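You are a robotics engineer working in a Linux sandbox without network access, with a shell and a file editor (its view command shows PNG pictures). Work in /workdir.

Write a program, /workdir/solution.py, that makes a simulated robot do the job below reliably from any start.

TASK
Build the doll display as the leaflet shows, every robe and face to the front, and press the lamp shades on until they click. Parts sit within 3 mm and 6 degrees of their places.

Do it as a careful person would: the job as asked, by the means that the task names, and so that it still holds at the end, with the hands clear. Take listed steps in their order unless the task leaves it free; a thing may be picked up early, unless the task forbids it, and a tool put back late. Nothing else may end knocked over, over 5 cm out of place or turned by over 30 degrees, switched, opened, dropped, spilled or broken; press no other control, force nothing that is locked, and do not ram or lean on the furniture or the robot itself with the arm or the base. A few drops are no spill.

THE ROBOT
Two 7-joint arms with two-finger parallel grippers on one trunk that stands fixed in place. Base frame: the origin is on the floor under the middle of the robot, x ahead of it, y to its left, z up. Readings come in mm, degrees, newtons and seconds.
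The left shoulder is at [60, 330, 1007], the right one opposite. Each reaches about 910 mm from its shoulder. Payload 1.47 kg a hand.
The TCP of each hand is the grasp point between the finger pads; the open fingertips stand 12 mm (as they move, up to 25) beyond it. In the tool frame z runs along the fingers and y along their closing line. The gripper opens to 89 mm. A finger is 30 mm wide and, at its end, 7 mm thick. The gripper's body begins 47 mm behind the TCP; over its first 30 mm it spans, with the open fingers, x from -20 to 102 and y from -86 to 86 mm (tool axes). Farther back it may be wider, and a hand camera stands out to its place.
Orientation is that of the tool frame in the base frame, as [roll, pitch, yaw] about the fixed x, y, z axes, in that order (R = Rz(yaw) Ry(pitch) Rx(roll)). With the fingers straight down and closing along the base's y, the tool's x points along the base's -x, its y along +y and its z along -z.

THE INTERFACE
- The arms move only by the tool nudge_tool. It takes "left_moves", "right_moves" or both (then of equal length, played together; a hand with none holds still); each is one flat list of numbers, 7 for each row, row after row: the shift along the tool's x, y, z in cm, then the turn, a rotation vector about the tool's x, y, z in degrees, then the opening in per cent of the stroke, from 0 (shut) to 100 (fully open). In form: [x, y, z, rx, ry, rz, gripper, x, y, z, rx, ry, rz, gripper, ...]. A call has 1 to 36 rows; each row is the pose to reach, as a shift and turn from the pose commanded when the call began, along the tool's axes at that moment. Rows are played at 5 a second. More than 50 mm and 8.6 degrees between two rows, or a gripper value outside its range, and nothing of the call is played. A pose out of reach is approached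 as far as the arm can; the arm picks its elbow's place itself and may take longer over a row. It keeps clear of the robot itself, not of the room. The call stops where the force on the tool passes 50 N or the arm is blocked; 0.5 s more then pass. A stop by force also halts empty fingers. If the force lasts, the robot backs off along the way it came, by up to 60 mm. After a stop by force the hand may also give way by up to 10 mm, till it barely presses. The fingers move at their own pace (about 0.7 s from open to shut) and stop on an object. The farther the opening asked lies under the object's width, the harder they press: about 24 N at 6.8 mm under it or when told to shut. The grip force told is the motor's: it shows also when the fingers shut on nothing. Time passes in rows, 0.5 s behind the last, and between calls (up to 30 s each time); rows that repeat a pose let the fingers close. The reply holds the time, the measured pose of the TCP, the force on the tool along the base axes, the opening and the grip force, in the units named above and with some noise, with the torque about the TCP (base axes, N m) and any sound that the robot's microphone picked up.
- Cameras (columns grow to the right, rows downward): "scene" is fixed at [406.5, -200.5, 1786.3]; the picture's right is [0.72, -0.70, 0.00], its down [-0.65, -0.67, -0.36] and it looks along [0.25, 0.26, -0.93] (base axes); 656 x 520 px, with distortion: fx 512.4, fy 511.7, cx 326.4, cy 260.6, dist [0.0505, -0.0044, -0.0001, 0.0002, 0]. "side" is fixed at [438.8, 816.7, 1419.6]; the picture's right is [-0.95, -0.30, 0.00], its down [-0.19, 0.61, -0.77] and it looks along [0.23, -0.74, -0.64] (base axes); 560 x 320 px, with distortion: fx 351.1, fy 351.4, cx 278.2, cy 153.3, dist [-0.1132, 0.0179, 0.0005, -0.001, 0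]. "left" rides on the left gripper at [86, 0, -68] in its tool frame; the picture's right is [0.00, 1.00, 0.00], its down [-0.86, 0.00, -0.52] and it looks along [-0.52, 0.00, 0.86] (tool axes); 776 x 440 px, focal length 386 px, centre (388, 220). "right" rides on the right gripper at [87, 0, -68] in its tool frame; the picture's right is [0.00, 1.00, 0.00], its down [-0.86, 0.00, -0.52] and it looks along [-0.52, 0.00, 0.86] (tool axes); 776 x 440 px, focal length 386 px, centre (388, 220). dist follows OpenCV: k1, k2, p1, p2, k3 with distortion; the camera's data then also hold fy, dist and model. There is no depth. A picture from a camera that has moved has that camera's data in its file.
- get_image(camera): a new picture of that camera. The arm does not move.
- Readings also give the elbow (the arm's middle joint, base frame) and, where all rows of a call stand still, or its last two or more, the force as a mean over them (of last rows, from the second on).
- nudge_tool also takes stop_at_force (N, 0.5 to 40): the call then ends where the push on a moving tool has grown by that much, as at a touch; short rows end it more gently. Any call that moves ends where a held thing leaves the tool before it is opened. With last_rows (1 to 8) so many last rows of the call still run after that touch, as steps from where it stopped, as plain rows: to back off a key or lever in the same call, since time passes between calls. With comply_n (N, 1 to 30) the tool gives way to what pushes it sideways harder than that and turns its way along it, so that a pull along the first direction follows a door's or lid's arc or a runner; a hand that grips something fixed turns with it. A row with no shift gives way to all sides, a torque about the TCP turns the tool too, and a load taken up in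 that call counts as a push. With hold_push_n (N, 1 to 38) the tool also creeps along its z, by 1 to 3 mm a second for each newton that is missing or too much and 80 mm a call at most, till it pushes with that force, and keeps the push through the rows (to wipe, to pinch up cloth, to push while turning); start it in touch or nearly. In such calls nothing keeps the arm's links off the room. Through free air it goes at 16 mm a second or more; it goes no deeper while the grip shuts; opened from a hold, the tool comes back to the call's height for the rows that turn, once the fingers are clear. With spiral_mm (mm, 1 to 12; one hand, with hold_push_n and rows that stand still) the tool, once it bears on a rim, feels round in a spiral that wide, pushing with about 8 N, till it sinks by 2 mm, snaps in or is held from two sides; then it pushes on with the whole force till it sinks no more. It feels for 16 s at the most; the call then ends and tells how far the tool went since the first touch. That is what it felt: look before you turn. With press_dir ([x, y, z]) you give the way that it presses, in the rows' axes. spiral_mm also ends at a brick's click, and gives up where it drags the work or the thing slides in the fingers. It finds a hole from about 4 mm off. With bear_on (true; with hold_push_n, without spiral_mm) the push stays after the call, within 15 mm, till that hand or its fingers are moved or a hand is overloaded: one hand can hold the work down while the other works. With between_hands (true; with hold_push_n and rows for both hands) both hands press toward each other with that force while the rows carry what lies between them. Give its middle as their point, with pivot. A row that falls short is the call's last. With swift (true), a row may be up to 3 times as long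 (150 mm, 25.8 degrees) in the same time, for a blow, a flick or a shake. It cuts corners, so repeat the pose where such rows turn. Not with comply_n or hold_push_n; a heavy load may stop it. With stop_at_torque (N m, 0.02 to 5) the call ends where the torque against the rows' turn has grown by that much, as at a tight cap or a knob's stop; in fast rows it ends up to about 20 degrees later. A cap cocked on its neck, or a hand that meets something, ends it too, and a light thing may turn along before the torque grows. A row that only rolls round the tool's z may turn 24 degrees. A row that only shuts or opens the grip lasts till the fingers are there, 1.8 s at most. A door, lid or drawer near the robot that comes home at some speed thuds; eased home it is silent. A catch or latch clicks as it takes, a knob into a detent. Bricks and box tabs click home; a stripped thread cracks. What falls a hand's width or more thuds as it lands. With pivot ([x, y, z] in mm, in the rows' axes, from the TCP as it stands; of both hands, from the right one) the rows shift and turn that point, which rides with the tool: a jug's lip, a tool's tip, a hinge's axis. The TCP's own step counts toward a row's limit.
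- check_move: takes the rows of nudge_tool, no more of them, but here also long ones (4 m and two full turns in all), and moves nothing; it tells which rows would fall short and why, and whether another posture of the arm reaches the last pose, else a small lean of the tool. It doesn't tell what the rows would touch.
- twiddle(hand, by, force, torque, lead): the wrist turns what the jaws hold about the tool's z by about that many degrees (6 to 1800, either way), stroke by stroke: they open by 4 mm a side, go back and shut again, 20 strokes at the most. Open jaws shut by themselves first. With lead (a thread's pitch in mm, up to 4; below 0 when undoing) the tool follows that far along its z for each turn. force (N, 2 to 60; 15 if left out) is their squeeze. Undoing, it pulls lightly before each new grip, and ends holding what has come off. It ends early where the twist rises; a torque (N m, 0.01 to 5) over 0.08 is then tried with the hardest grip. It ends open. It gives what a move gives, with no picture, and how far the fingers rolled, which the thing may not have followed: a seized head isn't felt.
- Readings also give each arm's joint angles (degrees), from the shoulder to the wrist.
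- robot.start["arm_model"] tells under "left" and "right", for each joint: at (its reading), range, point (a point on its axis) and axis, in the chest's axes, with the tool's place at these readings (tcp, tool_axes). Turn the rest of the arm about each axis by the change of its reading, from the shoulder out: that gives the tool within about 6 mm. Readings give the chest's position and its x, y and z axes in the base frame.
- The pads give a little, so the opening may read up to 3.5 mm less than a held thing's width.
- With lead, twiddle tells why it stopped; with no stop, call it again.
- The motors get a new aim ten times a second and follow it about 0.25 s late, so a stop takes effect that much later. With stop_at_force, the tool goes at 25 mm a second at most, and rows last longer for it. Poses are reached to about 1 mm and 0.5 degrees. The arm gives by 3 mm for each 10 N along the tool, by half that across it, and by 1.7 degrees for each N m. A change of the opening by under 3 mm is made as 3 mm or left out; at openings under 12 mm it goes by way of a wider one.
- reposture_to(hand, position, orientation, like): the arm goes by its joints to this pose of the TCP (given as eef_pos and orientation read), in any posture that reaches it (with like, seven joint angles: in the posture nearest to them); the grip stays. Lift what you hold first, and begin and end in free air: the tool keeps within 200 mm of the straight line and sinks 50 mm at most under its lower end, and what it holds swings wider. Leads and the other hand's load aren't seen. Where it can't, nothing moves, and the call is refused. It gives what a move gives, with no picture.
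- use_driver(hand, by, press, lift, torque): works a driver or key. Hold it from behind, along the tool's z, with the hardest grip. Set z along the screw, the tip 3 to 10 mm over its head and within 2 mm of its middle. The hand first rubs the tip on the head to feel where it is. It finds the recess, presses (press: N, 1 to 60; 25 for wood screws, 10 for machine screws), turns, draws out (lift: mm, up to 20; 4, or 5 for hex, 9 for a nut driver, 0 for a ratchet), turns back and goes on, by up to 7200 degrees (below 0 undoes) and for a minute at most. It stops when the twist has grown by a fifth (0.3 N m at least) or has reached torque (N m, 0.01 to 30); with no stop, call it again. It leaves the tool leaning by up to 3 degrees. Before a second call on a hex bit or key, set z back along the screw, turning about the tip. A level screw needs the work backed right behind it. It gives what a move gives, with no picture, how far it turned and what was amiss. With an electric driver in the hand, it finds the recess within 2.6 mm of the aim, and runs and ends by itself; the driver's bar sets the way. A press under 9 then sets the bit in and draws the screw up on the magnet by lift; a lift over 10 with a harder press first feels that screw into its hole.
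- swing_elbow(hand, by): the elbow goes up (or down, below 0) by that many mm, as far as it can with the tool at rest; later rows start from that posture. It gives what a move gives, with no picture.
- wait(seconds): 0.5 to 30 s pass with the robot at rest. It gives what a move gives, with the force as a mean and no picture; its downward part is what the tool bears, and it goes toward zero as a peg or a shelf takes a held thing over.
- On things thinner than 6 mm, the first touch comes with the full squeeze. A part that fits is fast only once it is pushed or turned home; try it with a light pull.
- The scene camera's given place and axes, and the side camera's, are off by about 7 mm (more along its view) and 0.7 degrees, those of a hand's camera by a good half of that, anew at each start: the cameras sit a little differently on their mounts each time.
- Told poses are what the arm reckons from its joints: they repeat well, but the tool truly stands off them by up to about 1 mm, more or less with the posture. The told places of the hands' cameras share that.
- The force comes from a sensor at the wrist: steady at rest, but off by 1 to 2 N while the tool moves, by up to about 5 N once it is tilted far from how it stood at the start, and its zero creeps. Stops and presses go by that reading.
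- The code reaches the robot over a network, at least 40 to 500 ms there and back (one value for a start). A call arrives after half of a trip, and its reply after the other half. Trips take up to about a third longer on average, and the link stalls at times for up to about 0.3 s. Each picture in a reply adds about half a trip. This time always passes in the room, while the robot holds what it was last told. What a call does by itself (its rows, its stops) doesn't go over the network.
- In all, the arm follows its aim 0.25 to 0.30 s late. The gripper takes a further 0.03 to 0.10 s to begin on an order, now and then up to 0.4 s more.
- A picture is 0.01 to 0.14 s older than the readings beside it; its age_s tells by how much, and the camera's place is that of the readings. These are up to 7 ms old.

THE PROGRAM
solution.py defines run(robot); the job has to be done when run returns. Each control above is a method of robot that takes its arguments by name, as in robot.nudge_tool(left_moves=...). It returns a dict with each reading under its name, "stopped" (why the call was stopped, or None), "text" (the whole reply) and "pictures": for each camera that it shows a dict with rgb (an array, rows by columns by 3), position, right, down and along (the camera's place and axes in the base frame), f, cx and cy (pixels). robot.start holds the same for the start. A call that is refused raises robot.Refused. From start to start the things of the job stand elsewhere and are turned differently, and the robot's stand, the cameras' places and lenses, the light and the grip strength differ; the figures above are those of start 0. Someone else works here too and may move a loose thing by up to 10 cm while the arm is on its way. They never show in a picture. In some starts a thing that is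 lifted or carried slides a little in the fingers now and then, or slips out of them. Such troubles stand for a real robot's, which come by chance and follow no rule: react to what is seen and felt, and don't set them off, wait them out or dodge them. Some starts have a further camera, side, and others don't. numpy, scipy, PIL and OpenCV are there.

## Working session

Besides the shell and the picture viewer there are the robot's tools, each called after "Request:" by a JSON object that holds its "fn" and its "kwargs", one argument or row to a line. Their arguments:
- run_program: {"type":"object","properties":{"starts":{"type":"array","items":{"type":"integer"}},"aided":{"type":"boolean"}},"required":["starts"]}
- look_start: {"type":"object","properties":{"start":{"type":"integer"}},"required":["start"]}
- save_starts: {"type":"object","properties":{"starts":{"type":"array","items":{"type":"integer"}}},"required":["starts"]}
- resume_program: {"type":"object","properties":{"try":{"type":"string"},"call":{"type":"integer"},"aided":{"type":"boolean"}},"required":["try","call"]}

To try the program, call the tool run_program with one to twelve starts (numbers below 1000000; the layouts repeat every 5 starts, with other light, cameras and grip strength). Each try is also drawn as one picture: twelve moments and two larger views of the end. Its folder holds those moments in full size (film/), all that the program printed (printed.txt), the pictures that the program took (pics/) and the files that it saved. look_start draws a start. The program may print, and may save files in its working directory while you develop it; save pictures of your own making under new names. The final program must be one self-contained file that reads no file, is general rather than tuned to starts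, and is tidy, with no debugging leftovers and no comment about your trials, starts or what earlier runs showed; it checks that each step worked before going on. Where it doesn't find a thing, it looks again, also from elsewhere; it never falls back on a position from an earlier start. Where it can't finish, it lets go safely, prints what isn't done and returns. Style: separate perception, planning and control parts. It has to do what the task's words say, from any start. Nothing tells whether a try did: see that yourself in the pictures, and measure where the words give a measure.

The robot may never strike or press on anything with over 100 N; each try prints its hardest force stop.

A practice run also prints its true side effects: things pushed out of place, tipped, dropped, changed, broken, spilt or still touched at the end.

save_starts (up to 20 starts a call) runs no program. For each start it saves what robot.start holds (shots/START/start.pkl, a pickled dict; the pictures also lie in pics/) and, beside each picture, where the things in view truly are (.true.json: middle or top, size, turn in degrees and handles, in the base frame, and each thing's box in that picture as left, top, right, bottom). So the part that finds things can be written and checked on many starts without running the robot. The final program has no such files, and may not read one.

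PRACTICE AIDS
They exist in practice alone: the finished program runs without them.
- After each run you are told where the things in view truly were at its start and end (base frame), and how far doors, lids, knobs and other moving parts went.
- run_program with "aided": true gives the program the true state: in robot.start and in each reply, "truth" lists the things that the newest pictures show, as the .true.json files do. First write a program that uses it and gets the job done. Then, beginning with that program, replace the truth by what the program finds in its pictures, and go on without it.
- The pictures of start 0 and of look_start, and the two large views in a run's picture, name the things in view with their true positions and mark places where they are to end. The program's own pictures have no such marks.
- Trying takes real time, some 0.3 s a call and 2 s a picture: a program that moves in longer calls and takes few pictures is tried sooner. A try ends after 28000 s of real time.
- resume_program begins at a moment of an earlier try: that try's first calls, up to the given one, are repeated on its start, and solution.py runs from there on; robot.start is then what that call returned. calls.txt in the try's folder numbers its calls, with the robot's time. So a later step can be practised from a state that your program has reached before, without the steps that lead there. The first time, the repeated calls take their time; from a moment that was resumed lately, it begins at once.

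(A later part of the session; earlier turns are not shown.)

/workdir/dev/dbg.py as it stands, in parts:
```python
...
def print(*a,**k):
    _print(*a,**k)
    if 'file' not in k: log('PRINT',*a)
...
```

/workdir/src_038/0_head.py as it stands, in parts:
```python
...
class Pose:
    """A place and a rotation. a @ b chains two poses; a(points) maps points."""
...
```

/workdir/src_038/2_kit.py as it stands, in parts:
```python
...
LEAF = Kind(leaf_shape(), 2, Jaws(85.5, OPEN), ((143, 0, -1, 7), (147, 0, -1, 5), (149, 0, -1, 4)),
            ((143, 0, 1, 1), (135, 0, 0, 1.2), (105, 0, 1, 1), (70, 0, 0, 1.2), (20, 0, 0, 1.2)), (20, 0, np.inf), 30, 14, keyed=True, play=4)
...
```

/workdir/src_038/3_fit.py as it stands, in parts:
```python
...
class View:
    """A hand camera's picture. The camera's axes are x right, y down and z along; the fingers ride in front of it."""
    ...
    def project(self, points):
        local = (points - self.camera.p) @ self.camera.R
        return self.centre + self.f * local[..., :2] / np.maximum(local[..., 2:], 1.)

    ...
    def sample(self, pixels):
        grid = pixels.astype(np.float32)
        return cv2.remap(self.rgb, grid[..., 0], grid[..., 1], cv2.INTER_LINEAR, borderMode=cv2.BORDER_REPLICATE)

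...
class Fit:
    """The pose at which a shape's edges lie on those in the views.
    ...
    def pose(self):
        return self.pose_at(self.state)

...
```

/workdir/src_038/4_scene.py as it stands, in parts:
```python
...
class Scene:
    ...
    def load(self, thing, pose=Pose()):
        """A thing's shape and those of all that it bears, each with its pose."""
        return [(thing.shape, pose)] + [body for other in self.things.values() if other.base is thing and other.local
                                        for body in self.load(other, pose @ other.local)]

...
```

View /tmp/a.png

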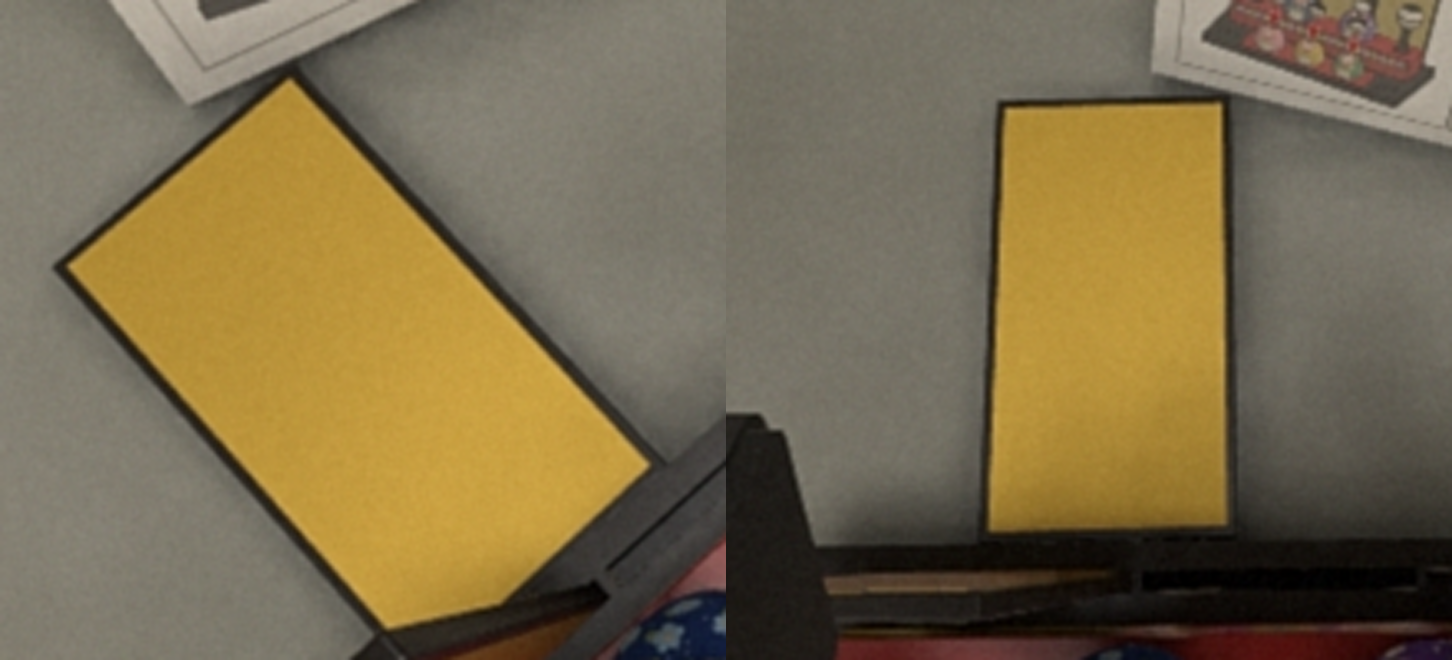

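```bash
cd /workdir && cat src/3_fit.py
```

```text
# ------------------------------------------------------------------------------------------------ perception

# Each paint's looks beside the table's grey: (red - green) and (blue - green) over brightness, and log brightness.
SWATCHES = [('grey', 0, 0, 0), ('grey', 0, 0, -0.35), ('black', 0.05, -0.02, -0.8), ('black', 0.1, -0.08, -1.4),
            ('white', 0.03, -0.01, 0.4), ('white', 0.07, -0.07, 0.15), ('red', 0.68, 0.02, 0), ('red', 0.62, 0, -0.7),
            ('red', 0.42, 0, 0.25), ('pink', 0.38, 0.11, 0.2), ('pink', 0.33, 0.1, -0.25), ('wood', 0.24, -0.22, 0.05),
            ('wood', 0.28, -0.24, -0.55), ('gold', 0.28, -0.44, -0.3), ('gold', 0.2, -0.45, 0.25), ('yellow', 0.21, -0.64, 0.1),
            ('blue', -0.15, 0.45, -0.5), ('purple', 0.25, 0.52, -0.3), ('green', -0.42, -0.3, -0.5)]
PAINTS = sorted({paint for paint, *_ in SWATCHES})
UNSEEN = len(PAINTS)
EXPLAINED = UNSEEN + 1  # added to the number of a paint that a known thing accounts for
FAR = 865  # the leaflet stands beyond this


def in_workspace(points):
    """Whether points lie over the part of the table that the arms can work on."""
    return np.all((points[..., :2] > (485, -560)) & (points[..., :2] < (FAR, 660)), axis=-1)


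def widened(mask):
    return cv2.dilate(mask.astype(np.uint8), np.ones((5, 5), np.uint8)) > 0


class View:
    """A hand camera's picture. The camera's axes are x right, y down and z along; the fingers ride in front of it."""

    def __init__(self, picture, tool, mount, width):
        self.picture, self.tool, self.mount, self.width = picture, tool, mount, width
        self.rgb = np.asarray(picture['rgb'], np.float32)
        self.f, self.centre = picture['f'], np.array([picture['cx'], picture['cy']]) - 0.5
        self.size = np.array(self.rgb.shape[1::-1])
        self.camera, self.riders = tool @ mount, [(fingers_shape(round(width, 1)), tool)]

    def remounted(self, mount):
        return View(self.picture, self.tool, mount, self.width)

    def shows(self, point, border=0):
        return (point - self.camera.p) @ self.camera.R[:, 2] > 20 and self.contains(self.project(point), border)

    def project(self, points):
        local = (points - self.camera.p) @ self.camera.R
        return self.centre + self.f * local[..., :2] / np.maximum(local[..., 2:], 1.)

    def at_height(self, pixels, z):
        flat = (pixels - self.centre) / self.f
        rays = np.c_[flat, np.ones(len(flat))] @ self.camera.R.T
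        return self.camera.p + rays * ((z - self.camera.p[2]) / np.minimum(rays[:, 2], -1e-3))[:, None]

    def contains(self, pixels, border=3):
        return np.all((pixels > border) & (pixels < self.size - 1 - border), axis=-1)

    def sample(self, pixels):
        grid = pixels.astype(np.float32)
        return cv2.remap(self.rgb, grid[..., 0], grid[..., 1], cv2.INTER_LINEAR, borderMode=cv2.BORDER_REPLICATE)

    def layers(self, bodies):
        """The number of the uppermost solid at each pixel, from 1 on, and the solids with their shapes in this order."""
        pieces = sorted(((pose(solid.points), solid, shape) for shape, pose in bodies for solid in shape.solids),
                        key=lambda piece: piece[0][:, 2].max())
        image = np.zeros(self.rgb.shape[:2], np.uint16)
        for number, (points, _, _) in enumerate(pieces, 1):
            cv2.fillConvexPoly(image, cv2.convexHull(self.project(points).clip(-9999, 9999).astype(np.int32)), number)
        return image, [piece[1:] for piece in pieces]

    @cached_property
    def paints(self):
        """Each pixel's paint, judged against the grey of the table. The wooden floor counts as grey."""
        pixels = np.mgrid[4:self.size[0]:8, 4:self.size[1]:8].reshape(2, -1).T
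        colours = self.rgb[pixels[:, 1], pixels[:, 0]]
        plain = (np.ptp(colours, axis=1) < 0.25 * colours.max(1)) & (colours.max(1) > 90)
        table = plain & in_workspace(self.at_height(pixels, TABLE))
        grey = np.median(colours[table], axis=0) if table.sum() > 30 else np.full(3, 140.)
        relative = (cv2.blur(self.rgb, (3, 3)) + 2) / grey.astype(np.float32)
        red, green, blue = cv2.split(relative)
        bright = np.maximum(np.maximum(red, green), blue)
        warm, cool, level = (red - green) / bright, (blue - green) / bright, np.log(bright)
        nearest = np.argmin([(warm - w) ** 2 + (cool - c) ** 2 + 0.1 * (level - l) ** 2 for _, w, c, l in SWATCHES], axis=0)
        paints = np.array([PAINTS.index(paint) for paint, *_ in SWATCHES], np.uint8)[nearest]
        wood = np.argwhere(paints == PAINTS.index('wood'))
        paints[tuple(wood[~in_workspace(self.at_height(wood[:, ::-1], TABLE))].T)] = PAINTS.index('grey')
        paints[widened(self.layers(self.riders)[0] > 0)] = UNSEEN
        return paints

    def paint_at(self, paints, points):
        pixels = self.project(points)
        inside = self.contains(pixels, 0)
        u, v = np.moveaxis(np.rint(pixels * inside[..., None]).astype(int), -1, 0)
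        return np.where(inside, paints[v, u], UNSEEN)

    def explained(self, bodies):
        """The paints, with those marked that the given shapes account for."""
        paints, (layers, pieces) = self.paints.copy(), self.layers(bodies)
        for index, paint in enumerate(PAINTS):
            shows = np.array([False] + [paint == solid.paint or (paint == 'white' and bool(shape.white)) for solid, shape in pieces])
            paints[widened(shows[layers]) & (self.paints == index)] += EXPLAINED
        return paints


def likeness(shape, places, turns, views, images):
    """For each pose, how well the paints in the views agree with the shape's and end at its outline (1 at best)."""
    points, normals, paints = shape.spots
    credit = np.tile(0.4 * np.isin(np.arange(EXPLAINED + len(PAINTS)), paints), (len(points), 1))
    credit[np.arange(len(points)), paints] = 1
    points, normals = points @ turns.transpose(0, 2, 1) + places[:, None], normals @ turns.transpose(0, 2, 1)
    total = seen = 0
    for view, image in zip(views, images):
        if not view.contains(view.project(places), -100).any():
            continue
        facing = np.einsum('hnc,hc->hn', normals, unit(view.camera.p - points[:, 0]))
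        found, around = (view.paint_at(image, points + margin * normals) for margin in (0, min(9, 0.2 * shape.radius)))
        rim, facing = np.abs(facing) < 0.3, np.maximum(facing, 0)
        spill = np.sum(rim * (around == paints), axis=1) / (rim.sum(1) + 1)
        weight = facing * (found != UNSEEN) / facing.sum(1, keepdims=True)
        total = total + np.sum(weight * (credit[np.arange(len(paints)), found] - 0.7 * spill[:, None]), axis=1)
        seen = seen + np.sum(weight * np.where(found == paints + EXPLAINED, 0.15, 1), axis=1)
    return total / np.maximum(seen, 0.6)


def spread(pixels, spacing):
    """Even samples along a polyline, as (segment, share of it); those at its sharp corners are left out."""
    steps = np.diff(pixels, axis=0)
    lengths = np.linalg.norm(steps, axis=1)
    ends = np.r_[0, np.cumsum(lengths)]
    at = np.arange(spacing / 2, min(ends[-1], 6000), spacing)
    segment, before, after = (np.clip(np.searchsorted(ends, at + d) - 1, 0, len(steps) - 1) for d in (0, -1.5, 1.5))
    smooth = np.sum(unit(steps[before]) * unit(steps[after]), axis=1) > 0.6
    return segment[smooth], ((at - ends[segment]) / np.maximum(lengths[segment], 1e-9))[smooth]


class Outline:
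    """The edges of a shape that a view should show: points on the shape, outward normals in the picture, tones."""

    def __init__(self, shape, pose, view, blockers=(), spacing=3.):
        rows, first, eye = [np.zeros((0, 9))], 0, view.camera.p
        everywhere = pose(shape.points)
        for index, piece in enumerate(shape.solids + shape.marks):
            start, first = first, first + len(piece.points)
            points = everywhere[start:first]
            if piece.tone is None or ((points - eye) @ view.camera.R[:, 2]).min() < 10:
                continue
            pixels = view.project(points)
            if isinstance(piece, Solid):
                order = cv2.convexHull(pixels.astype(np.float32), clockwise=True, returnPoints=False)[:, 0]
                order, facing = np.r_[order, order[0]], np.ones(len(points), bool)
            else:
                order = np.arange(len(points))
                facing = np.sum(piece.normals @ pose.R.T * unit(eye - points), axis=1) > piece.grazing
                if not facing.any():
                    continue
            segment, share = spread(pixels[order], spacing)
            a, b = order[segment], order[segment + 1]
            way = unit(pixels[b] - pixels[a])
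            rows.append(np.c_[start + a, start + b, share, -way[:, 1], way[:, 0], np.full(len(a), index),
                              np.tile(piece.tone, (len(a), 1))][facing[a]])
        rows = np.concatenate(rows)
        a, b, share = rows[:, 0].astype(int), rows[:, 1].astype(int), rows[:, 2:3]
        points = shape.points[a] * (1 - share) + shape.points[b] * share
        world = pose(points)
        seen = view.contains(view.project(world))
        seen[seen] &= ~shape.hides(pose, eye, world[seen], -0.8, rows[seen, 5].astype(int))
        for other, other_pose in list(blockers) + [rider for rider in view.riders if rider[0] is not shape]:
            seen[seen] &= ~other.hides(other_pose, eye, world[seen], 0.8)
        self.view, self.points, self.rows = view, points[seen], rows[seen]
        self.normals, self.tones = rows[seen, 3:5], rows[seen, 6:]
        self.allowance = max(1., shape.roughness * view.f / np.linalg.norm(pose(shape.centre) - eye))  # pixels that an edge may be off

    def across(self, pose):
        """Where the points fall, in pixels along their normals."""
        return np.sum(self.view.project(pose(self.points)) * self.normals, axis=1)

    def edge_strength(self, pose, reach):
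        """How strong an edge of the right tone lies at each half pixel along each normal."""
        offsets = np.arange(-reach, reach + 0.01, 0.5)
        lines = self.view.project(pose(self.points))[:, None] + offsets[:, None] * self.normals[:, None]
        sideways = self.normals[:, None, ::-1] * [1, -1]
        colours = sum(self.view.sample(lines + k * sideways) for k in (-1, 0, 1)) / 3
        inward = -2 * gaussian_filter1d(colours, 1.2, axis=1, order=1)
        size = np.linalg.norm(inward, axis=2)
        toned = np.einsum('nsc,nc->ns', inward, self.tones)
        return np.where(self.tones.any(1)[:, None], np.clip(2.5 * toned, 0, size), size)


def nearest_edges(strength, reach, width):
    """Offset (px) and strength of the most telling edge on each search line."""
    offsets = np.arange(-reach, reach + 0.01, 0.5)
    before, here, after = strength[:, :-2], strength[:, 1:-1], strength[:, 2:]
    merit = np.where((here > before) & (here >= after), here / (here + 12) * np.exp(-(offsets[1:-1] / width) ** 2 / 2), 0)
    best = merit.argmax(1)[:, None]
    before, here, after = (np.take_along_axis(v, best, 1)[:, 0] for v in (before, here, after))
    shift = np.clip(0.25 * (before - after) / np.minimum(before - 2 * here + after, -1e-6), -0.25, 0.25)
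    return offsets[best[:, 0] + 1] + shift, np.where(merit.max(1) > 0, here, 0)


class Fit:
    """The pose at which a shape's edges lie on those in the views.

    slack is how far the guess may be off, along and about the given axes, with turns about a point of the shape.
    count is the number of edge samples that were met. score is their share, or less if few of them fix one direction.
    """

    def __init__(self, shape, guess, views, slack, blockers=(), axes=np.eye(3), pivot=None):
        self.guess, self.slack, self.axes, self.blockers = guess, np.array(slack, float), axes, blockers
        self.sights = [(shape, view) for view in views]
        self.pivot = guess(shape.centre if pivot is None else pivot)
        self.state = np.zeros(len(slack))
        for breadth in (1., 0.25):
            self.search(breadth)
        for width in (2., 1.2, 0.7):
            self.refine(width)

    @property
    def pose(self):
        return self.pose_at(self.state)

    def pose_at(self, state):
        move = state * self.slack
        return self.guess.turned(self.axes @ move[3:6], self.pivot).shifted(self.axes @ move[:3])

    def sighted_at(self, state):
        """The pose to be drawn in each view."""
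        return [self.pose_at(state)] * len(self.sights)

    def linearise(self, spacing):
        """The outlines with their poses, and how their samples move with the state."""
        steps = np.r_[np.zeros((1, len(self.state))), 1e-3 * np.eye(len(self.state))]
        outlines, slopes = [], [np.zeros((0, len(self.state)))]
        for (shape, view), poses in zip(self.sights, zip(*(self.sighted_at(self.state + step) for step in steps))):
            outline = Outline(shape, poses[0], view, self.blockers, spacing * max(1., shape.radius / 70))
            if len(outline.points):
                places = np.array([outline.across(pose) for pose in poses])
                outlines.append((outline, poses[0]))
                slopes.append(1e3 * (places[1:] - places[0]).T)
        return outlines, np.concatenate(slopes)

    def search(self, breadth):
        """A random search over the slack that narrows in on the best overlap with strong edges."""
        outlines, slopes = self.linearise(4.5)
        if not outlines:
            return
        extent = breadth * np.percentile(np.linalg.norm(slopes, axis=1), 90)
        reach = int(np.clip(1.5 * extent + 3, 4, 90))
        strength = np.concatenate([outline.edge_strength(pose, reach) for outline, pose in outlines])
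        strength = (strength / (strength + 12)).astype(np.float32)
        strength[:, [0, -1]] = 0
        random, lines = np.random.default_rng(0), np.arange(len(strength))
        tries, scatter = np.zeros((1, 6)), 0.7 * breadth
        for count in (1500, 600, 600, 600):
            tries = np.r_[tries, random.choice(tries, count) + scatter * random.normal(size=(count, 6))]
            blur = max(1., 0.25 * extent * scatter / breadth)
            table = gaussian_filter1d(maximum_filter1d(strength, 2 * int(blur) + 1, axis=1), blur, axis=1)
            columns = np.clip(np.rint(2 * (tries @ slopes.T + reach)), 0, 4 * reach).astype(int)
            merit = table[lines, columns].mean(1) - 0.004 * np.sum((tries + self.state) ** 2, axis=1)
            tries, scatter = tries[np.argsort(-merit)[:20]], 0.35 * scatter
        self.state = self.state + tries[0]

    def refine(self, width):
        """A robust least-squares step onto the edges within about width pixels."""
        self.outlines, slopes = self.linearise(3.)
        self.score = self.count = 0
        if not self.outlines:
            return
        strength = np.concatenate([outline.edge_strength(pose, 6) for outline, pose in self.outlines])
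        offsets, strength = nearest_edges(strength, 6, 1.5 * width)
        step = np.zeros(len(self.state))
        for _ in range(5):
            weights = strength ** 2 / (strength ** 2 + 100) / (1 + ((offsets - slopes @ step) / width) ** 2) ** 2
            normal = slopes.T @ (weights[:, None] * slopes) + np.eye(len(step))
            step = np.linalg.solve(normal, slopes.T @ (weights * offsets) - self.state)
        self.state = self.state + step
        self.judge(offsets - slopes @ step, strength, slopes[:, :3] / self.slack[:3])

    def judge(self, misses, strength, shifts):
        """Sets the score. The arm's poses are a little off, so each of many views may be off as a whole."""
        met, ends = [], np.cumsum([len(outline.points) for outline, _ in self.outlines])[:-1]
        for (outline, _), miss, edge in zip(self.outlines, np.split(misses, ends), np.split(strength > 4, ends)):
            if len(self.sights) > 2:
                normals = outline.normals * (edge / (1 + (miss / 2) ** 2))[:, None]
                drift = np.linalg.solve(normals.T @ outline.normals + 5 * np.eye(2), normals.T @ miss)
                miss = miss - outline.normals @ drift.clip(-1.5, 1.5)
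            met.append(edge & (np.abs(miss) < outline.allowance))
        met, floor = np.concatenate(met), 0.01 * np.sum(shifts ** 2) * np.eye(3)
        weakest = eigvalsh(shifts[met].T @ shifts[met] + met.mean() * floor, shifts.T @ shifts + floor)[0]
        self.score, self.count = min(met.mean(), weakest + 0.35), int(met.sum())


def simplest_fit(shape, guess, views, slack, *details):
    """Like Fit, but a thing is taken to have shifted or turned much only where that explains the views better."""
    best, found = -1, None
    for shifted, turned in (0.12, 0.12), (1, 0.12), (0.12, 1), (1, 1), (3.5, 3.5):
        cost = 0.025 * (shifted + turned)
        if 0.97 - cost > best:
            fit = Fit(shape, guess, views, np.repeat([shifted, turned], 3) * slack, *details)
            if fit.score - cost > best:
                best, found = fit.score - cost, fit
    return found


class MountFit(Fit):
    """A camera's mount, refined on its own fingers and on a thing that it saw from several places."""

    def __init__(self, hand_view, shape, guess, views):
        self.guess, self.pivot, self.axes, self.blockers = guess, guess.p, np.eye(3), ()
        self.slack, self.state = np.array([4, 4, 4, 0.1, 0.1, 1, 2, 2, 2, 0.5, 0.5, 0.5]), np.zeros(12)
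        self.sights = [(hand_view.riders[0][0], hand_view)] * 3 + [(shape, view) for view in views]
        for width in (3., 2., 2., 1.2, 0.7, 0.7):
            self.refine(width)
        self.mount = hand_view.camera @ self.error(self.state)

    def error(self, state):
        move = (state * self.slack)[6:]
        return Pose(move[:3], rotation('xyz', *move[3:]))

    def sighted_at(self, state):
        back, poses = self.error(state).inverse(), [Pose()] * 3 + [self.pose_at(state)] * (len(self.sights) - 3)
        return [view.camera @ back @ view.camera.inverse() @ pose for (_, view), pose in zip(self.sights, poses)]


def fingers_view(views):
    """A view in the tool frame in which the background of several pictures is washed out, and the mount that fits it."""
    picture = dict(views[0].picture, rgb=np.percentile([view.rgb for view in views], 75, axis=0))
    view = View(picture, Pose(), views[0].mount, views[0].width)
    for slack in (7, 2):
        seen = Fit(view.riders[0][0], Pose(), [view], [slack] * 3 + [0.5] * 3, pivot=view.camera.p).pose
        view = view.remounted(seen.inverse() @ view.camera)
    return view


def whiteness(shape, pose, views, blockers):
    """Points all over a shape's main solid, each with the pixels that show it white less those that show the solid's paint."""
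    main, pixels = shape.solids[0], 0
    points, normals = main.surface(main.radius / 20)
    points, normals = pose(points), normals @ pose.R.T
    for view in views:
        rays, found = view.camera.p - points, view.paint_at(view.paints, points)
        facing = np.sum(normals * unit(rays), axis=1)
        shown = (facing > 0.2) & ~shape.hides(pose, view.camera.p, points, -0.4, np.zeros(len(points), int))
        for other, other_pose in blockers:
            shown[shown] &= ~other.hides(other_pose, view.camera.p, points[shown])
        sign = 1 * np.isin(found, [PAINTS.index('white'), PAINTS.index('grey')]) - (found == PAINTS.index(main.paint))
        pixels = pixels + sign * shown * facing * (main.radius / 20 * view.f) ** 2 / np.sum(rays ** 2, axis=1)
    return points, pixels


def best_spin(shape, pose, views, blockers):
    """The pose turned about its own axis so that the shape's edges and white patches agree best with the views."""
    points, pixels = whiteness(shape, pose, views, blockers) if shape.white else (None, None)

    def merit(turned):
        outlines = [Outline(shape, turned, view, blockers, 2.) for view in views]
        strength = np.concatenate([[]] + [o.edge_strength(turned, 2)[:, 2:-2].max(1) for o in outlines if len(o.points)])
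        patches = pixels @ shape.white(turned.inverse()(points)) if shape.white else 0
        return np.sum(strength / (strength + 15) - 0.4) + patches / 30
    best = max((pose @ Pose.upright((0, 0, 0), spin) for spin in range(0, 360, 8)), key=merit)
    return best if merit(best) > merit(pose) + 8 else pose


class Terrain:
    """How high the things stand, as maps that leave more and more room round them."""
    CELL, CORNER, SIZE = 1.5, np.array([330, -720]), np.array([440, 980])
    MARGINS = (0, 1, 2, 4, 8)  # cells

    def __init__(self, bodies):
        heights = np.full(self.SIZE, TABLE, np.float32)
        for shape, pose in bodies:
            for solid in shape.solids:
                patch = tuple(slice(along.min() - 1, along.max() + 2) for along in self.cells(pose(solid.points)))
                x, y = np.mgrid[patch] * self.CELL + self.CORNER[:, None, None]
                enter, leave = solid.crossing(pose.inverse()(np.dstack([x, y, 0 * x])), pose.R[2], 0.75)
                heights[patch] = np.maximum(heights[patch], np.where(enter < leave, leave - 0.75, 0))
        self.maps = [cv2.dilate(heights, cv2.getStructuringElement(cv2.MORPH_ELLIPSE, (2 * m + 1,) * 2)) for m in self.MARGINS]

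    def cells(self, points):
        cells = np.clip(np.rint((points[..., :2] - self.CORNER) / self.CELL).astype(np.int32), 1, self.SIZE - 2)
        return cells[..., 0], cells[..., 1]

    def height(self, points):
        return self.maps[0][self.cells(points)]

    def room(self, clouds):
        """How many of the margins each cloud of points keeps. Its lowest points may come close to what is under them."""
        cells, z = self.cells(clouds), clouds[..., 2]
        allowance = 0.3 + 0.4 * (z - z.min(-1, keepdims=True))
        return sum(np.all(z - np.minimum(allowance, 0.3 + margin * self.CELL) > heights[cells], axis=-1)
                   for margin, heights in zip(self.MARGINS, self.maps))

    def lift(self, clouds):
        """How far each cloud of points has to rise to be well clear."""
        return np.max(self.maps[-1][self.cells(clouds)] + 12 - clouds[..., 2], axis=-1)

    def admits(self, cloud):
        return self.lift(cloud) < 6


def nearness(places, point):
    """From 1 at a point down to 0 far from it; 1 everywhere without a point."""
    return 1 if point is None else 1 / (1 + np.sum((places[:, :2] - point[:2]) ** 2, axis=1) / 100 ** 2)


def seeds(shape, views, images, ground, lying, missed, random):
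    """Tries that put a spot of the shape where the views agree on its paint, more of them near where it was missed.

    A try is x and y of the middle, heading, lean and spin.
    """
    points, _, paints = shape.spots
    cells = np.mgrid[488:FAR:4, -556:660:4].reshape(2, -1).T
    places = np.c_[cells, ground.height(cells) + (10 if lying else shape.centre[2])]
    found = np.array([view.paint_at(image, places) for view, image in zip(views, images)])
    tries = []
    for paint in np.unique(paints):
        votes = nearness(cells, missed) * (np.sum(found == paint, axis=0) / (np.sum(found != UNSEEN, axis=0) + 0.5)) ** 3 + 1e-12
        count = int(300 + 2000 * np.mean(paints == paint))
        angles = random.uniform(0, 360, (count, 3)) * [1, 0.5 * lying, lying]
        spots = np.einsum('nij,nj->ni', rotation('ZYZ', *angles.T), random.choice(points[paints == paint], count) - shape.centre)
        tries.append(np.c_[random.choice(cells, count, p=votes / votes.sum()) - 0.7 * spots[:, :2], angles])
    return np.concatenate(tries)


def leaders(order, places, axes, radius, count):
    """The best few tries of each of several groups that differ in place or axis; no place has more than five of the groups."""
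    groups = []
    while len(order) and len(groups) < count:
        here = np.linalg.norm(places - places[order[0]], axis=1) < radius
        alike = here[order] & (axes[order] @ axes[order[0]] > 0.75)
        groups.append(order[alike][:6])
        order = order[~(here[order] if sum(here[group[0]] for group in groups) >= 5 else alike)]
    return groups


def propose(shape, views, known, ground, lying, missed):
    """Likely poses of a shape that rests on the ground, upright or lying in any way; best first."""
    random, images = np.random.default_rng(0), [view.explained(known) for view in views]
    tries = seeds(shape, views, images, ground, lying, missed, random)
    scatter = np.array([0.4 * shape.radius] * 2 + [40, 25 * lying, 60 * lying])
    corners, count = shape.points[ConvexHull(shape.points).vertices], 12 if lying else 3
    corners = corners[::1 + len(corners) // 100] - shape.centre
    for _ in range(6):
        turns = rotation('ZYZ', *tries[:, 2:].T)
        hulls = corners @ turns.transpose(0, 2, 1)
        places = np.c_[tries[:, :2], np.max(ground.height(hulls[..., :2] + tries[:, None, :2]) - hulls[..., 2], axis=1)] - turns @ shape.centre
        merit = likeness(shape, places, turns, views, images) * in_workspace(tries) * (0.7 + 0.3 * nearness(tries, missed))
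        groups = leaders(np.argsort(-merit), tries[:, :2], turns[:, :, 2], min(shape.radius, 30), count + 2)
        best = [(merit[group[0]], Pose(places[group[0]], turns[group[0]])) for group in groups]
        tries = tries[np.concatenate(groups)]
        tries = np.r_[tries, random.choice(tries, 200 * count) + scatter * random.normal(size=(200 * count, 5))]
        scatter = 0.55 * scatter
    return [pose for merit, pose in best[:count] if merit > 0.2]
```

```bash
cd /workdir && for r in runs/037_* runs/038_*; do echo == $r; grep -E "DROP .*leaf|PLACED .*leaf|plan .*leaf|FAILED|RECOVERED .*leaf" $r/log.txt | cut -c1-190 | head -24; done 2>/dev/null | head -120; cat dev/lib3.py; cat dev/lib2.py | head -30
```

```text
== runs/037_start53
[ 678  638 c406] PRINT FAILED blue body
[ 861  793 c504] PRINT FAILED purple body
[1732 1553 c982] PRINT FAILED right shade
[2349 2109 c1344] PRINT FAILED middle bare head
[2827 2558 c1630] PRINT FAILED right bare head
== runs/037_start54
[ 642  620 c389] PRINT FAILED hatted head
[1149 1061 c645] PRINT FAILED crowned head
[2083 1942 c1291] PRINT FAILED left shade
[2412 2239 c1495] PRINT FAILED yellow body
[2931 2815 c1837] PRINT FAILED left bare head
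[4213 4096 c2694] PRINT FAILED pink tree
== runs/037_start55
[ 408  370 c224] PRINT FAILED blue body
[ 607  582 c378] PRINT FAILED purple body
[ 872  796 c531] PRINT FAILED right stem
[1107 1008 c685] PRINT FAILED left stem
[1311 1219 c837] PRINT FAILED pink body
[1524 1435 c990] PRINT FAILED yellow body
[1731 1645 c1144] PRINT FAILED green body
[1954 1853 c1296] PRINT FAILED green tree
[2173 2066 c1449] PRINT FAILED pink tree
== runs/037_start56
[ 893  810 c535] PRINT FAILED hatted head
[1038  895 c608] PRINT FAILED crowned head
[1193 1045 c703] PRINT FAILED left stem
[2017 1763 c1207] PRINT FAILED left bare head
[3066 2736 c1802] PRINT FAILED pink tree
== runs/037_start57
[ 348  284 c183] PRINT FAILED purple body
[ 505  444 c303] PRINT FAILED left stem
[1249 1241 c814] PRINT FAILED green body
== runs/037_start58
[1002 1030 c570] PRINT FAILED left shade
[1392 1498 c824] PRINT FAILED right shade
[1393 1498 c824] PRINT FAILED pink body
[1616 1771 c975] PRINT FAILED right bare head
== runs/038_start59
[ 778  844 c587]   plan right leaf left (-88,42) (5,45) dais [808.2 -20.4 746. ] -174.8 grip [ -1.7   0.  152.6] [180. -45. 180.] 
[ 808  885 c614]   PLACED right leaf seated True turn -0.2
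[ 809  885 c614]   plan left leaf left (92,27) (5,30) dais [793.3 158.7 746. ] 4.9 grip [  4.1   0.  151.9] [180. -30.   0.] 
[ 821  906 c629]   DROP left leaf at [666.7 273.8 862.3]
[ 925 1041 c736]   plan left leaf left (-17,55) (-175,-35) dais [792.5 158.7 746. ] -175.1 grip [  6.5   0.  144.3] [180.  35.   0.] 
[ 999 1146 c798]   PLACED left leaf seated False turn -21.2
[ 999 1146 c798]   plan left leaf left (-17,55) (-175,-35) dais [792.4 158.7 746. ] -175.1 grip [  6.5   0.  144.3] [180.  35.   0.] 
[1117 1292 c905]   PLACED left leaf seated False turn -21.2
[1117 1292 c905]   plan left leaf left (-16,55) (-175,-35) dais [792.8 158.6 746. ] -175.1 grip [  6.5   0.  144.3] [180.  35.   0.] 
[1128 1309 c918]   plan left leaf NONE
[1128 1309 c918] PRINT FAILED left leaf
[1145 1329 c931]   PLACED left leaf seated False turn -21.4
[1146 1329 c931]   plan middle leaf left (-89,34) (5,33) dais [800.8  68.9 753. ] -175.1 grip [ -4.9   0.  158.6] [180. -30. 180.] 
[1158 1347 c944]   plan middle leaf left (-89,30) (5,32) dais [800.8  68.9 753. ] -175.1 grip [ -6.1   0.  158.3] [ 179.9  -29.4 -179.9] 
[1163 1352 c948]   plan middle leaf left (5,32) (5,32) dais [800.4  68.7 753. ] -175.1 grip [ -6.4   0.  158.7] [ 179.9  -29.2 -179.9] 
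[1171 1361 c952]   plan middle leaf left (5,32) (5,33) dais [800.4  68.8 753. ] -175.2 grip [ -6.5   0.  158.9] [ 179.9  -29.1 -179.9] 
[1180 1368 c957]   PLACED middle leaf seated True turn 0.2
[1194 1388 c970]   PLACED middle leaf seated True turn 0.1
[1205 1404 c980]   PLACED middle leaf seated True turn 0.1
[1205 1404 c980]   RECOVERED middle leaf 3
[2249 2790 c1937] PRINT FAILED pink tree
== runs/038_start60
[ 924 1065 c740]   plan right leaf left (-91,32) (-2,35) dais [780.  -29.4 746. ] 177.5 grip [ -3.3   0.  152.2] [180. -35. 180.] 
[ 954 1107 c767]   PLACED right leaf seated True turn -0.0
[ 955 1107 c767]   plan left leaf left (88,27) (-2,30) dais [787.6 150.3 746. ] -2.4 grip [  4.1   0.  151.9] [180. -30.   0.] 
[ 985 1146 c790]   PLACED left leaf seated True turn 0.0
[ 985 1146 c790]   plan middle leaf left (88,27) (-3,33) dais [784.2  60.5 753. ] -2.5 grip [  4.9   0.  158.6] [180. -30.   0.] 
[ 995 1162 c803]   plan middle leaf left (88,31) (-2,33) dais [784.2  60.5 753. ] -2.5 grip [  4.4  -0.1 160.2] [-179.9  -30.3    0. ] 
[ 999 1168 c807]   plan middle leaf left (-2,34) (-2,34) dais [782.7  60.2 753. ] -2.5 grip [  4.5  -0.1 160.4] [-179.9  -30.3    0.1] 
[1006 1176 c811]   plan middle leaf left (-2,34) (-2,34) dais [782.6  60.2 753. ] -2.5 grip [  4.5  -0.  160.4] [-179.9  -30.2    0.1] 
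[1013 1184 c816]   PLACED middle leaf seated True turn 0.0
[1027 1204 c829]   PLACED middle leaf seated True turn 0.0
[1027 1204 c829]   RECOVERED middle leaf 2
[1385 1707 c1204] PRINT FAILED yellow body
[1829 2275 c1623] PRINT FAILED right bare head
== runs/038_start61
[ 525  563 c308]   plan right leaf left (-86,42) (3,45) dais [801.2 -38.7 746. ] -177.2 grip [ -1.7   0.  152.6] [180. -45. 180.] 
[ 543  592 c324]   DROP right leaf at [669.6 106.7 834.7]
[ 662  762 c425]   plan right leaf right (-39,1) (0,-12) None [ 697.5 -420.   742.8] 180.0 grip [-13.9   0.  154.8] [-0. 80. -0.] 
[ 681  800 c439]   plan right leaf right (-39,2) (0,-11) None [ 697.5 -420.   742.8] 180.0 grip [-14.4  -0.  154.7] [-0.3 80.5 -0.5] 
[ 688  808 c442]   plan right leaf right (0,-12) (0,-11) None [ 697.5 -420.   742.8] 180.0 grip [-14.4  -0.  154.7] [-0.1 80.5 -0.3] 
[ 692  813 c446]   plan right leaf right (0,-11) (0,-11) None [ 697.5 -420.   742.8] 180.0 grip [-14.4   0.  154.7] [-0.  80.6 -0.3] 
[ 698  824 c451]   PLACED right leaf seated False turn -2.6
[ 699  824 c451]   plan right leaf right (0,-1) (0,-2) None [ 697.5 -420.   742.8] 180.0 grip [-11.6   0.  157. ] [ 0. 90.  0.] 
[ 708  839 c461]   plan right leaf right (0,0) (0,-2) None [ 697.5 -420.   742.8] 180.0 grip [-12.    0.1 156.9] [-5.1 89.7 -5.4] 
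[ 711  842 c464]   plan right leaf right (0,-2) (0,-2) None [ 697.5 -420.   742.8] 180.0 grip [-12.    0.  156.9] [ 0.6 89.7  0.2] 
[ 715  847 c468]   plan right leaf right (0,-2) (0,-2) None [ 697.5 -420.   742.8] 180.0 grip [-12.    0.  156.9] [ 2.1 89.7  1.8] 
[ 722  858 c473]   PLACED right leaf seated False turn -3.0
[ 723  858 c473]   plan right leaf right (0,-6) (0,-7) None [ 697.5 -420.   742.8] 180.0 grip [-12.8   0.  155.9] [ 0. 85. -0.] 
[ 731  873 c483]   plan right leaf right (0,-6) (0,-8) None [ 697.5 -420.   742.8] 180.0 grip [-13.4  -0.1 155.9] [-0.2 84.3 -0. ] 
[ 734  876 c486]   plan right leaf right (0,-8) (0,-8) None [ 697.5 -420.   742.8] 180.0 grip [-13.4  -0.1 155.9] [ 0.1 84.3  0.3] 
[ 738  880 c490]   plan right leaf right (0,-8) (0,-8) None [ 697.5 -420.   742.8] 180.0 grip [-13.4  -0.1 155.9] [ 0.2 84.3  0.4] 
[ 745  892 c495]   PLACED right leaf seated False turn -3.3
[ 745  892 c495]   plan right leaf right (0,-11) (0,-12) None [ 697.5 -420.   742.8] 180.0 grip [-13.9   0.  154.8] [-0. 80. -0.] 
[ 754  907 c505]   plan right leaf right (0,-11) (0,-13) None [ 697.5 -420.   742.8] 180.0 grip [-14.5  -0.1 154.5] [-0.3 79.5 -0.5] 
[ 757  910 c508]   plan right leaf right (0,-12) (0,-13) None [ 697.5 -420.   742.8] 180.0 grip [-14.5  -0.1 154.5] [-0.4 79.5 -0.5] 
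[ 761  915 c512]   plan right leaf right (0,-13) (0,-12) None [ 697.5 -420.   742.8] 180.0 grip [-14.5  -0.1 154.5] [-0.3 79.5 -0.5] 
[ 767  927 c517]   PLACED right leaf seated False turn -3.3
[ 768  927 c517]   plan right leaf right (0,-16) (0,-17) None [ 697.5 -420.   742.8] 180.0 grip [-14.8   0.  153.5] [ 0. 75. -0.] 
[ 845 1053 c603]   plan right leaf right (0,0) (0,-2) None [ 697.5 -420.   742.8] 180.0 grip [-11.6   0.  157. ] [ 0. 90.  0.] 
== runs/038_start62
[1385 1717 c1167]   plan right leaf left (-90,42) (-1,45) dais [801.  -25.7 746. ] 178.8 grip [ -1.7   0.  152.6] [180. -45. 180.] 
[1416 1759 c1194]   PLACED right leaf seated True turn -0.0
[1416 1759 c1194]   plan left leaf left (90,27) (-1,30) dais [806.  153.8 746. ] -1.2 grip [  4.1   0.  151.9] [180. -30.   0.] 
[1446 1799 c1220]   PLACED left leaf seated True turn 0.6
[1455 1815 c1230]   PLACED left leaf seated True turn 0.3
[1455 1815 c1230]   RECOVERED left leaf 2
[1456 1815 c1230]   plan middle leaf left (90,27) (-1,35) dais [804.4  64.7 753. ] -1.2 grip [  5.2   0.  162. ] [180. -30.   0.] 
[1466 1831 c1243]   plan middle leaf left (90,30) (-1,34) dais [804.4  64.7 753. ] -1.2 grip [  5.2   0.  163.2] [180.  -29.8  -0.1] 
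[1470 1837 c1245]   DROP middle leaf at [764.6  65.5 905. ]
[1574 1970 c1348]   plan middle leaf left (113,-29) (90,65) rack [723.6 356.9 746. ] 89.6 grip [-16.4   0.  135.2] [180. -65.   0.] 
[1591 2003 c1361]   plan middle leaf left (113,-29) (-90,65) rack [722.9 267.2 746. ] -90.4 grip [-16.9  -0.  135.2] [179.7 -65.1   0.3] 
[1599 2015 c1367]   plan middle leaf left (-90,65) (-90,65) rack [722.5 267.2 746. ] -90.5 grip [-17.1  -0.  135.4] [179.6 -65.2   0.5] 
[1602 2019 c1371]   plan middle leaf left (-90,66) (-90,65) rack [722.7 267.2 746. ] -90.3 grip [-17.1   0.  135.5] [179.6 -65.2   0.4] 
[1608 2028 c1376]   PLACED middle leaf seated True turn -89.5
[1609 2028 c1376]   plan middle leaf left (-91,31) (-1,39) dais [803.6  64.4 753. ] -1.2 grip [  3.8   0.  159. ] [180. -35.   0.] 
[1617 2041 c1386]   plan middle leaf left (-91,35) (-2,39) dais [803.6  64.4 753. ] -1.2 grip [  2.3  -0.1 160.5] [-179.9  -35.2   -0.4] 
[1621 2046 c1389]   plan middle leaf left (-2,39) (-2,39) dais [804.1  64.3 753. ] -1.2 grip [  2.5  -0.1 160.7] [-179.9  -35.2   -0.4] 
[1627 2056 c1393]   plan middle leaf left (-2,39) (-2,39) dais [803.6  64.6 753. ] -1.2 grip [  2.5  -0.1 160.7] [-179.9  -35.2   -0.4] 
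[1634 2063 c1398]   PLACED middle leaf seated True turn -0.0
[1648 2084 c1411]   PLACED middle leaf seated True turn -0.0
exec(open('/workdir/dev/lib2.py').read())
class A:
    def __init__(s,st,h):
        s.hand=h; s.side=1 if h=='left' else -1; s.chain=Chain(st,h); s.width=OPEN
        s.pose=Pose(st[h+'_eef_pos'],rotation('xyz',*st[h+'_orientation'])); s.joints=np.radians(st[h+'_joint angles'])
def ht(R): return round(np.degrees(np.arctan2(R[0,1],-R[1,1]))),round(np.degrees(np.arcsin(R[2,0])))
def state(run,c):
    import glob
    S=pickle.load(open(glob.glob('/workdir/runs/%s*/state_c%d.pkl'%(run,c))[0],'rb')); sc=Scene(); arms=[A(S['start'],h) for h in('left','right')]
    for n,(base,loc,v) in S['things'].items():
        t=sc.things[n]; t.base={**sc.things,'left':arms[0],'right':arms[1]}.get(base); t.local=loc and Pose(*loc); vars(t).update(v)
    return sc,arms,Planner(sc,arms),S['start']
import glob, pickle, json, sys, time, os
for f in sorted(glob.glob('/workdir/src/[0-9]*.py')): exec(open(f).read())
np.set_printoptions(precision=2,suppress=True,linewidth=170)
_s=open('/workdir/dev/devlib.py').read()
exec(_s[_s.index('RUNS='):_s.index("exec(open('/workdir/dev/kitp.py')")])
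def mounts(f='/workdir/dev/m_cam.pkl'): return {k:Pose(*v) for k,v in pickle.load(open(f,'rb')).items()}
def getview(run,tag,M=None):
    d=load(run,tag); h='r' if tag[0]=='r' else 'l'
    return View(d['pic'],told(d['pic'])@NOM.inverse(),NOM if M is None else M[run[0],h],d['w'])
```

```bash
cd /workdir && cat dev/f.sh; n=$(grep -n "c736\]   plan left leaf" runs/038_start59/log.txt | cut -d: -f1); W=200 dev/f.sh 038_start59 $n $((n+42)) 2>/dev/null || sed -n "$n,$((n+42))p" runs/038_start59/log.txt | cut -c1-200
```

```text
#!/bin/bash
# f.sh run from to [exclude] : log lines by number
sed -n "$2,$3p" runs/$1/log.txt | grep -Ev "${4:-XXXX}" | sed -E 's/^\[ *[0-9]+ +[0-9]+ (c[0-9]+)\] */\1 /; s/  +/ /g; s/\[ /[/g; s/ \]/]/g; s/stopped in row/row/; s/ \((left|right) hand\)//; s/; the commanded pose now lies.*//; s/.stop_at_force.: /saf/' | cut -c1-${W:-160}
c736 plan left leaf left (-17,55) (-175,-35) dais [792.5 158.7 746.] -175.1 grip [6.5 0. 144.3] [180. 35. 0.] 
c742 look 156 l [632.9 286.7 802.7] (-16,55) w88.4 ag86
c742 fit left leaf [156] OK 0.94/545 d [0.6 0.2 0.1] [0.1 0.1 0.] at [772.2 245.4 765.] [-48.4 -89.8 31.9] TRUE d[0.2 -0.4] foot 762 yaw -16 tilt 90
c745 look 157 l [633.7 286.6 771.3] (-16,55) w88.4 ag93
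c745 fit left leaf [157] OK 0.96/648 d [-0.1 -0.1 -0.4] [-0. -0.1 0.] at [772.1 245.3 764.6] [-66.8 -89.8 50.3] TRUE d[0.2 -0.3] foot 762 yaw -16 tilt 90
c747 fingers 0 w86.0 [633.5 286.5 771.5] F [-1. -2.5 0.9]
c748 lifted [-1. -2.5 0.2]
c749 look 158 l [633.6 286.1 793.1] (-16,55) w86.0 ag88
c749 fit left leaf held [158] OK 0.98/603 d [0.3 -0.4 0.3] [-0.2 -0.2 -0.1] at [772.5 244.5 786.4] [-140.5 -89.9 123.8] TRUE d[-0.3 0.3] foot 783 yaw -17 tilt 90
c753 look 159 l [825. 161. 910.7] (-175,-35) w86.0 ag82
c753 fit left leaf held [159] OK 0.80/492 d [0.2 0. -0.1] [-0. 0. -0.] at [831.6 161.4 765.6] [0.1 -0.2 -175.] TRUE d[-0.9 0.5] foot 765 yaw -175 tilt 180
c753 fit dais [159] FAIL 0.00/0 d [0. 0. 0.] [0. 0. 0.] at [732.5 63.2 740.] [0. 0. 4.9] TRUE d[-0.5 -0.2] foot 740 yaw 5 tilt 0
c753 fit dais [159] FAIL 0.00/0 d [0. 0. 0.] [0. 0. 0.] at [732.5 63.2 740.] [0. 0. 4.9] TRUE d[-0.5 -0.2] foot 740 yaw 5 tilt 0
c753 PRINT left leaf : the dais isn't where it was
c754 fingers 88.8 w88.8 [450. -400.1 1080.7] F [-0.5 0.2 0.3]
c755 nudge r 2 {saf8} [450. -400.1 1080.7] F [-0.7 0.2 0.1] w88.8 
c758 SWING WITH LOAD
c764 look 160 r [584.9 -437.4 1028.9] (-25,31) w88.8 ag89
c767 look 161 r [701. -372. 1011.9] (-35,45) w88.8 ag74
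c770 look 162 r [518.9 -298.6 990.4] (-15,52) w88.8 ag63
c773 look 163 r [552.8 -197.1 1029.7] (-10,31) w88.8 ag99
c777 look 164 r [710.1 -128.6 986.2] (40,35) w88.8 ag87
c782 look 165 r [643.7 -82.3 970.6] (-30,55) w88.8 ag107
c782 find dais True [732.3 63.2 740.] [0. 0. 4.9]
c782 find rack False
c782 fit head block [164, 165, 163, 161] OK 0.93/764 d [0.2 0. -0.2] [0. 0. -0.] at [720. -191. 739.8] [0. 0. 0.3] 
c782 find stem block False
c782 find middle leaf False
c782 fit pink body [164, 165, 161, 162] OK 0.93/310 d [-0. -0. 0.1] [0. 0. 0.2] at [817.5 -224.9 740.1] [0. 0. 21.8] TRUE d[-0.5 -0.1] foot 740 yaw 22 tilt 0
c782 fit yellow body [165, 164, 163, 162] OK 0.98/332 d [-0.1 0. 0.1] [-0. -0. -0.3] at [606.3 -137. 740.1] [-0. -0. -9.9] TRUE d[-0.3 -0.] foot 740 yaw -12 tilt 0
c782 fit green body [162, 161, 160, 163] OK 0.95/317 d [-0.1 0. 0.] [-0. -0. 0.] at [634.3 -333.7 740.] [-0. -0. 14.8] TRUE d[-0.3 -0.3] foot 740 yaw 16 tilt 0
c782 fit left bare head [164, 165, 163, 162] OK 0.86/165 d [-0.2 -0.1 -0.1] [0. -0. 0.1] at [745.5 -134.9 748.3] [0. -0. 18.1] TRUE d[0.5 -0.1] foot 748 yaw 20 tilt 0
c782 fit middle bare head [164, 165, 163, 161] OK 0.87/129 d [-0.1 0.1 -0.] [-0. -0. 0.] at [745.7 -190.9 748.4] [-0. -0. 1.2] TRUE d[0.3 -0.1] foot 748 yaw 2 tilt 0
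c782 fit right bare head [164, 165, 161, 163] OK 0.88/102 d [-0.1 0.1 -0.] [-0. -0. -0.1] at [745.9 -246.8 748.4] [-0. -0. -15.6] TRUE d[0.1 -0.2] foot 748 yaw -16 tilt 0
c782 find green tree False
c782 find pink tree False
c782 ===== left leaf 3
c783 look 166 l [449.9 399.9 1079.9] (0,20) w86.0 ag134
c783 fit left leaf held [166] OK 0.97/634 d [-0.4 0.1 -0.1] [0. 0.1 0.] at [564.5 399.6 990.9] [-0.1 -55. -0.] TRUE d[0. 0.2] foot 989 yaw 0 tilt 125
c789 look 167 l [594.6 297.2 929.1] (-16,55) w86.0 ag78
c789 fit left leaf held [167] OK 0.96/607 d [0.2 -0.1 0.1] [-0. 0. -0.] at [733.8 256.2 921.8] [-20.3 -89.9 3.9] TRUE d[-0.4 -0.2] foot 919 yaw -16 tilt 90
c793 look 168 l [633.1 286.1 792.1] (-16,55) w86.0 ag105
c793 fit left leaf held [168] OK 0.97/609 d [-0.1 0. 0.2] [-0. 0. 0.] at [772.2 245. 784.8] [-56.3 -89.8 39.8] TRUE d[0.1 0.] foot 782 yaw -16 tilt 90
```

```bash
cd /workdir && cat dev/show.py; grep -E "fit .*leaf.*TRUE" runs/038_start62/log.txt | tail -3 | cut -c1-220; python3 - <<'P'
import pickle
d=pickle.load(open('/workdir/runs/038_start59/v166.pkl','rb'))
T=d['truth']; T=T.get('things') if isinstance(T,dict) else T
for t in T:
    if 'leaf' in t['name']: print(t)
P
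```

```text
# show.py run n[,n..] [scale] [cols]: views with the fits made on them ; n:name crops to that thing
exec(open('/workdir/dev/lib2.py').read())
def rundir(r): return sorted(glob.glob(f'/workdir/runs/{r}*'))[0]
@lru_cache(None)
def _mount(run,h): return Pose(*pickle.load(open(f"{rundir(run)}/mount_{h}.pkl",'rb')))
def vload(run,n):
    d=pickle.load(open(f'{rundir(run)}/v{n:03d}.pkl','rb')); v=View(d['pic'],Pose(*d['tool']),_mount(run,d['hand']),d['w']); v.d=d; return v
def fits(run):
    f=open(rundir(run)+'/fits.pkl','rb'); L=[]
    while True:
        try: L.append(pickle.load(f))
        except EOFError: return L
def scene_of(v):
    sc=Scene()
    for t in sc.things.values(): t.local=None; t.base=None
    for n,(p,R,b) in v.d['state'].items(): sc.things[n].put(Pose(p,R),None)
    return sc
if __name__=='__main__':
    run=sys.argv[1]; F=fits(run); ims=[]; scale=float(sys.argv[3]) if len(sys.argv)>3 else 1; size=None
    for a in sys.argv[2].split(','):
        n,_,name=a.partition(':'); n=int(n); v=vload(run,n); sc=scene_of(v); it={}
        for nm,ns,p,R,s in F:
            if n in ns and name in nm and (nm not in it or ns[-1]==n): it[nm]=(Outline(sc.things[nm].shape,Pose(p,R),v,sc.bodies(sc.things[nm])),Pose(p,R))
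        im=draw(v,list(it.values()),4 if name else scale,15 if name else None); size=size or (name and 500)
        cv2.putText(im,a,(5,25),0,.8,(0,255,255),2); ims.append(im)
    mont(ims,int(sys.argv[4]) if len(sys.argv)>4 else 2,size=size or None)
[1699 2155 c1451]   fit middle leaf  [302] OK 0.98/261 d [-0.2  0.3 -0. ] [-0.  -0.5  0. ] at [804.5  64.5 746. ] [-0.  -0.5 -1.3] TRUE d[-0.8 -0.5] foot 746 yaw 179 tilt 0
[1700 2155 c1451]   fit right leaf  [302] OK 0.53/108 d [0. 0. 0.] [-0.   0.1 -0. ] at [802.5 -25.5 746. ] [ 0.  -0.6 -1.2] TRUE d[-1.7 -0.5] foot 746 yaw 179 tilt 0
[1700 2155 c1451]   fit left leaf  [302] OK 0.72/141 d [0. 0. 0.] [-0.   0.4 -0. ] at [806.4 154.5 746. ] [-0.  -0.3 -1.3] TRUE d[-2.  -0.5] foot 746 yaw -1 tilt 0
{'name': 'gold screen leaf', 'centre': [501.0, 400.0, 1036.0], 'size': [86.0, 6.0, 155.0], 'yaw': -90.0, 'tilt': 125, 'foot_top_z': [989.0, 1083.0]}
{'name': 'gold screen leaf', 'centre': [724.0, 326.0, 823.0], 'size': [86.0, 6.0, 155.0], 'yaw': 1.0, 'tilt': 4, 'foot_top_z': [746.0, 901.0]}
{'name': 'gold screen leaf', 'centre': [808.0, -21.0, 823.0], 'size': [86.0, 6.0, 155.0], 'yaw': 95.0, 'tilt': 0, 'foot_top_z': [746.0, 901.0]}
```

```bash
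cd /workdir && cat > dev/r1.py <<'P'
exec(open('/workdir/dev/lib3.py').read())
def gv(run,n):
    d=pickle.load(open(glob.glob('/workdir/runs/%s*/v%03d.pkl'%(run,n))[0],'rb'))
    return View(d['pic'],Pose(*d['tool']),Pose(*d['mount']),d['w']),d
ims=[]
for run,n,name in [('038_start59',156,'left leaf'),('038_start59',158,'left leaf'),('038_start59',159,'left leaf'),('038_start59',166,'left leaf'),('038_start59',168,'left leaf')]:
    v,d=gv(run,n); p,R,b=d['state'][name]; pose=Pose(p,R)
    f=Fit(LEAF.shape,pose,[v],[2,2,2,1,1,1]); pose=f.pose
    side=np.sign(pose.R[:,0]@(v.camera.p-pose.p))
    y,z=np.meshgrid(np.arange(-50,50,.2),np.arange(163,-8,-.2))
    im=v.sample(v.project(pose(np.dstack([0*y+2.94*side,y,z]))))
    for zz in (0,155): im[int((163-zz)/.2),:40]=(0,255,255)
    ims.append(im[...,::-1].astype(np.uint8)[:,100:400])
cv2.imwrite('/tmp/a.png',np.hstack(ims))
P
OMP_NUM_THREADS=1 python3 dev/r1.py
```

```text
(no output)
```

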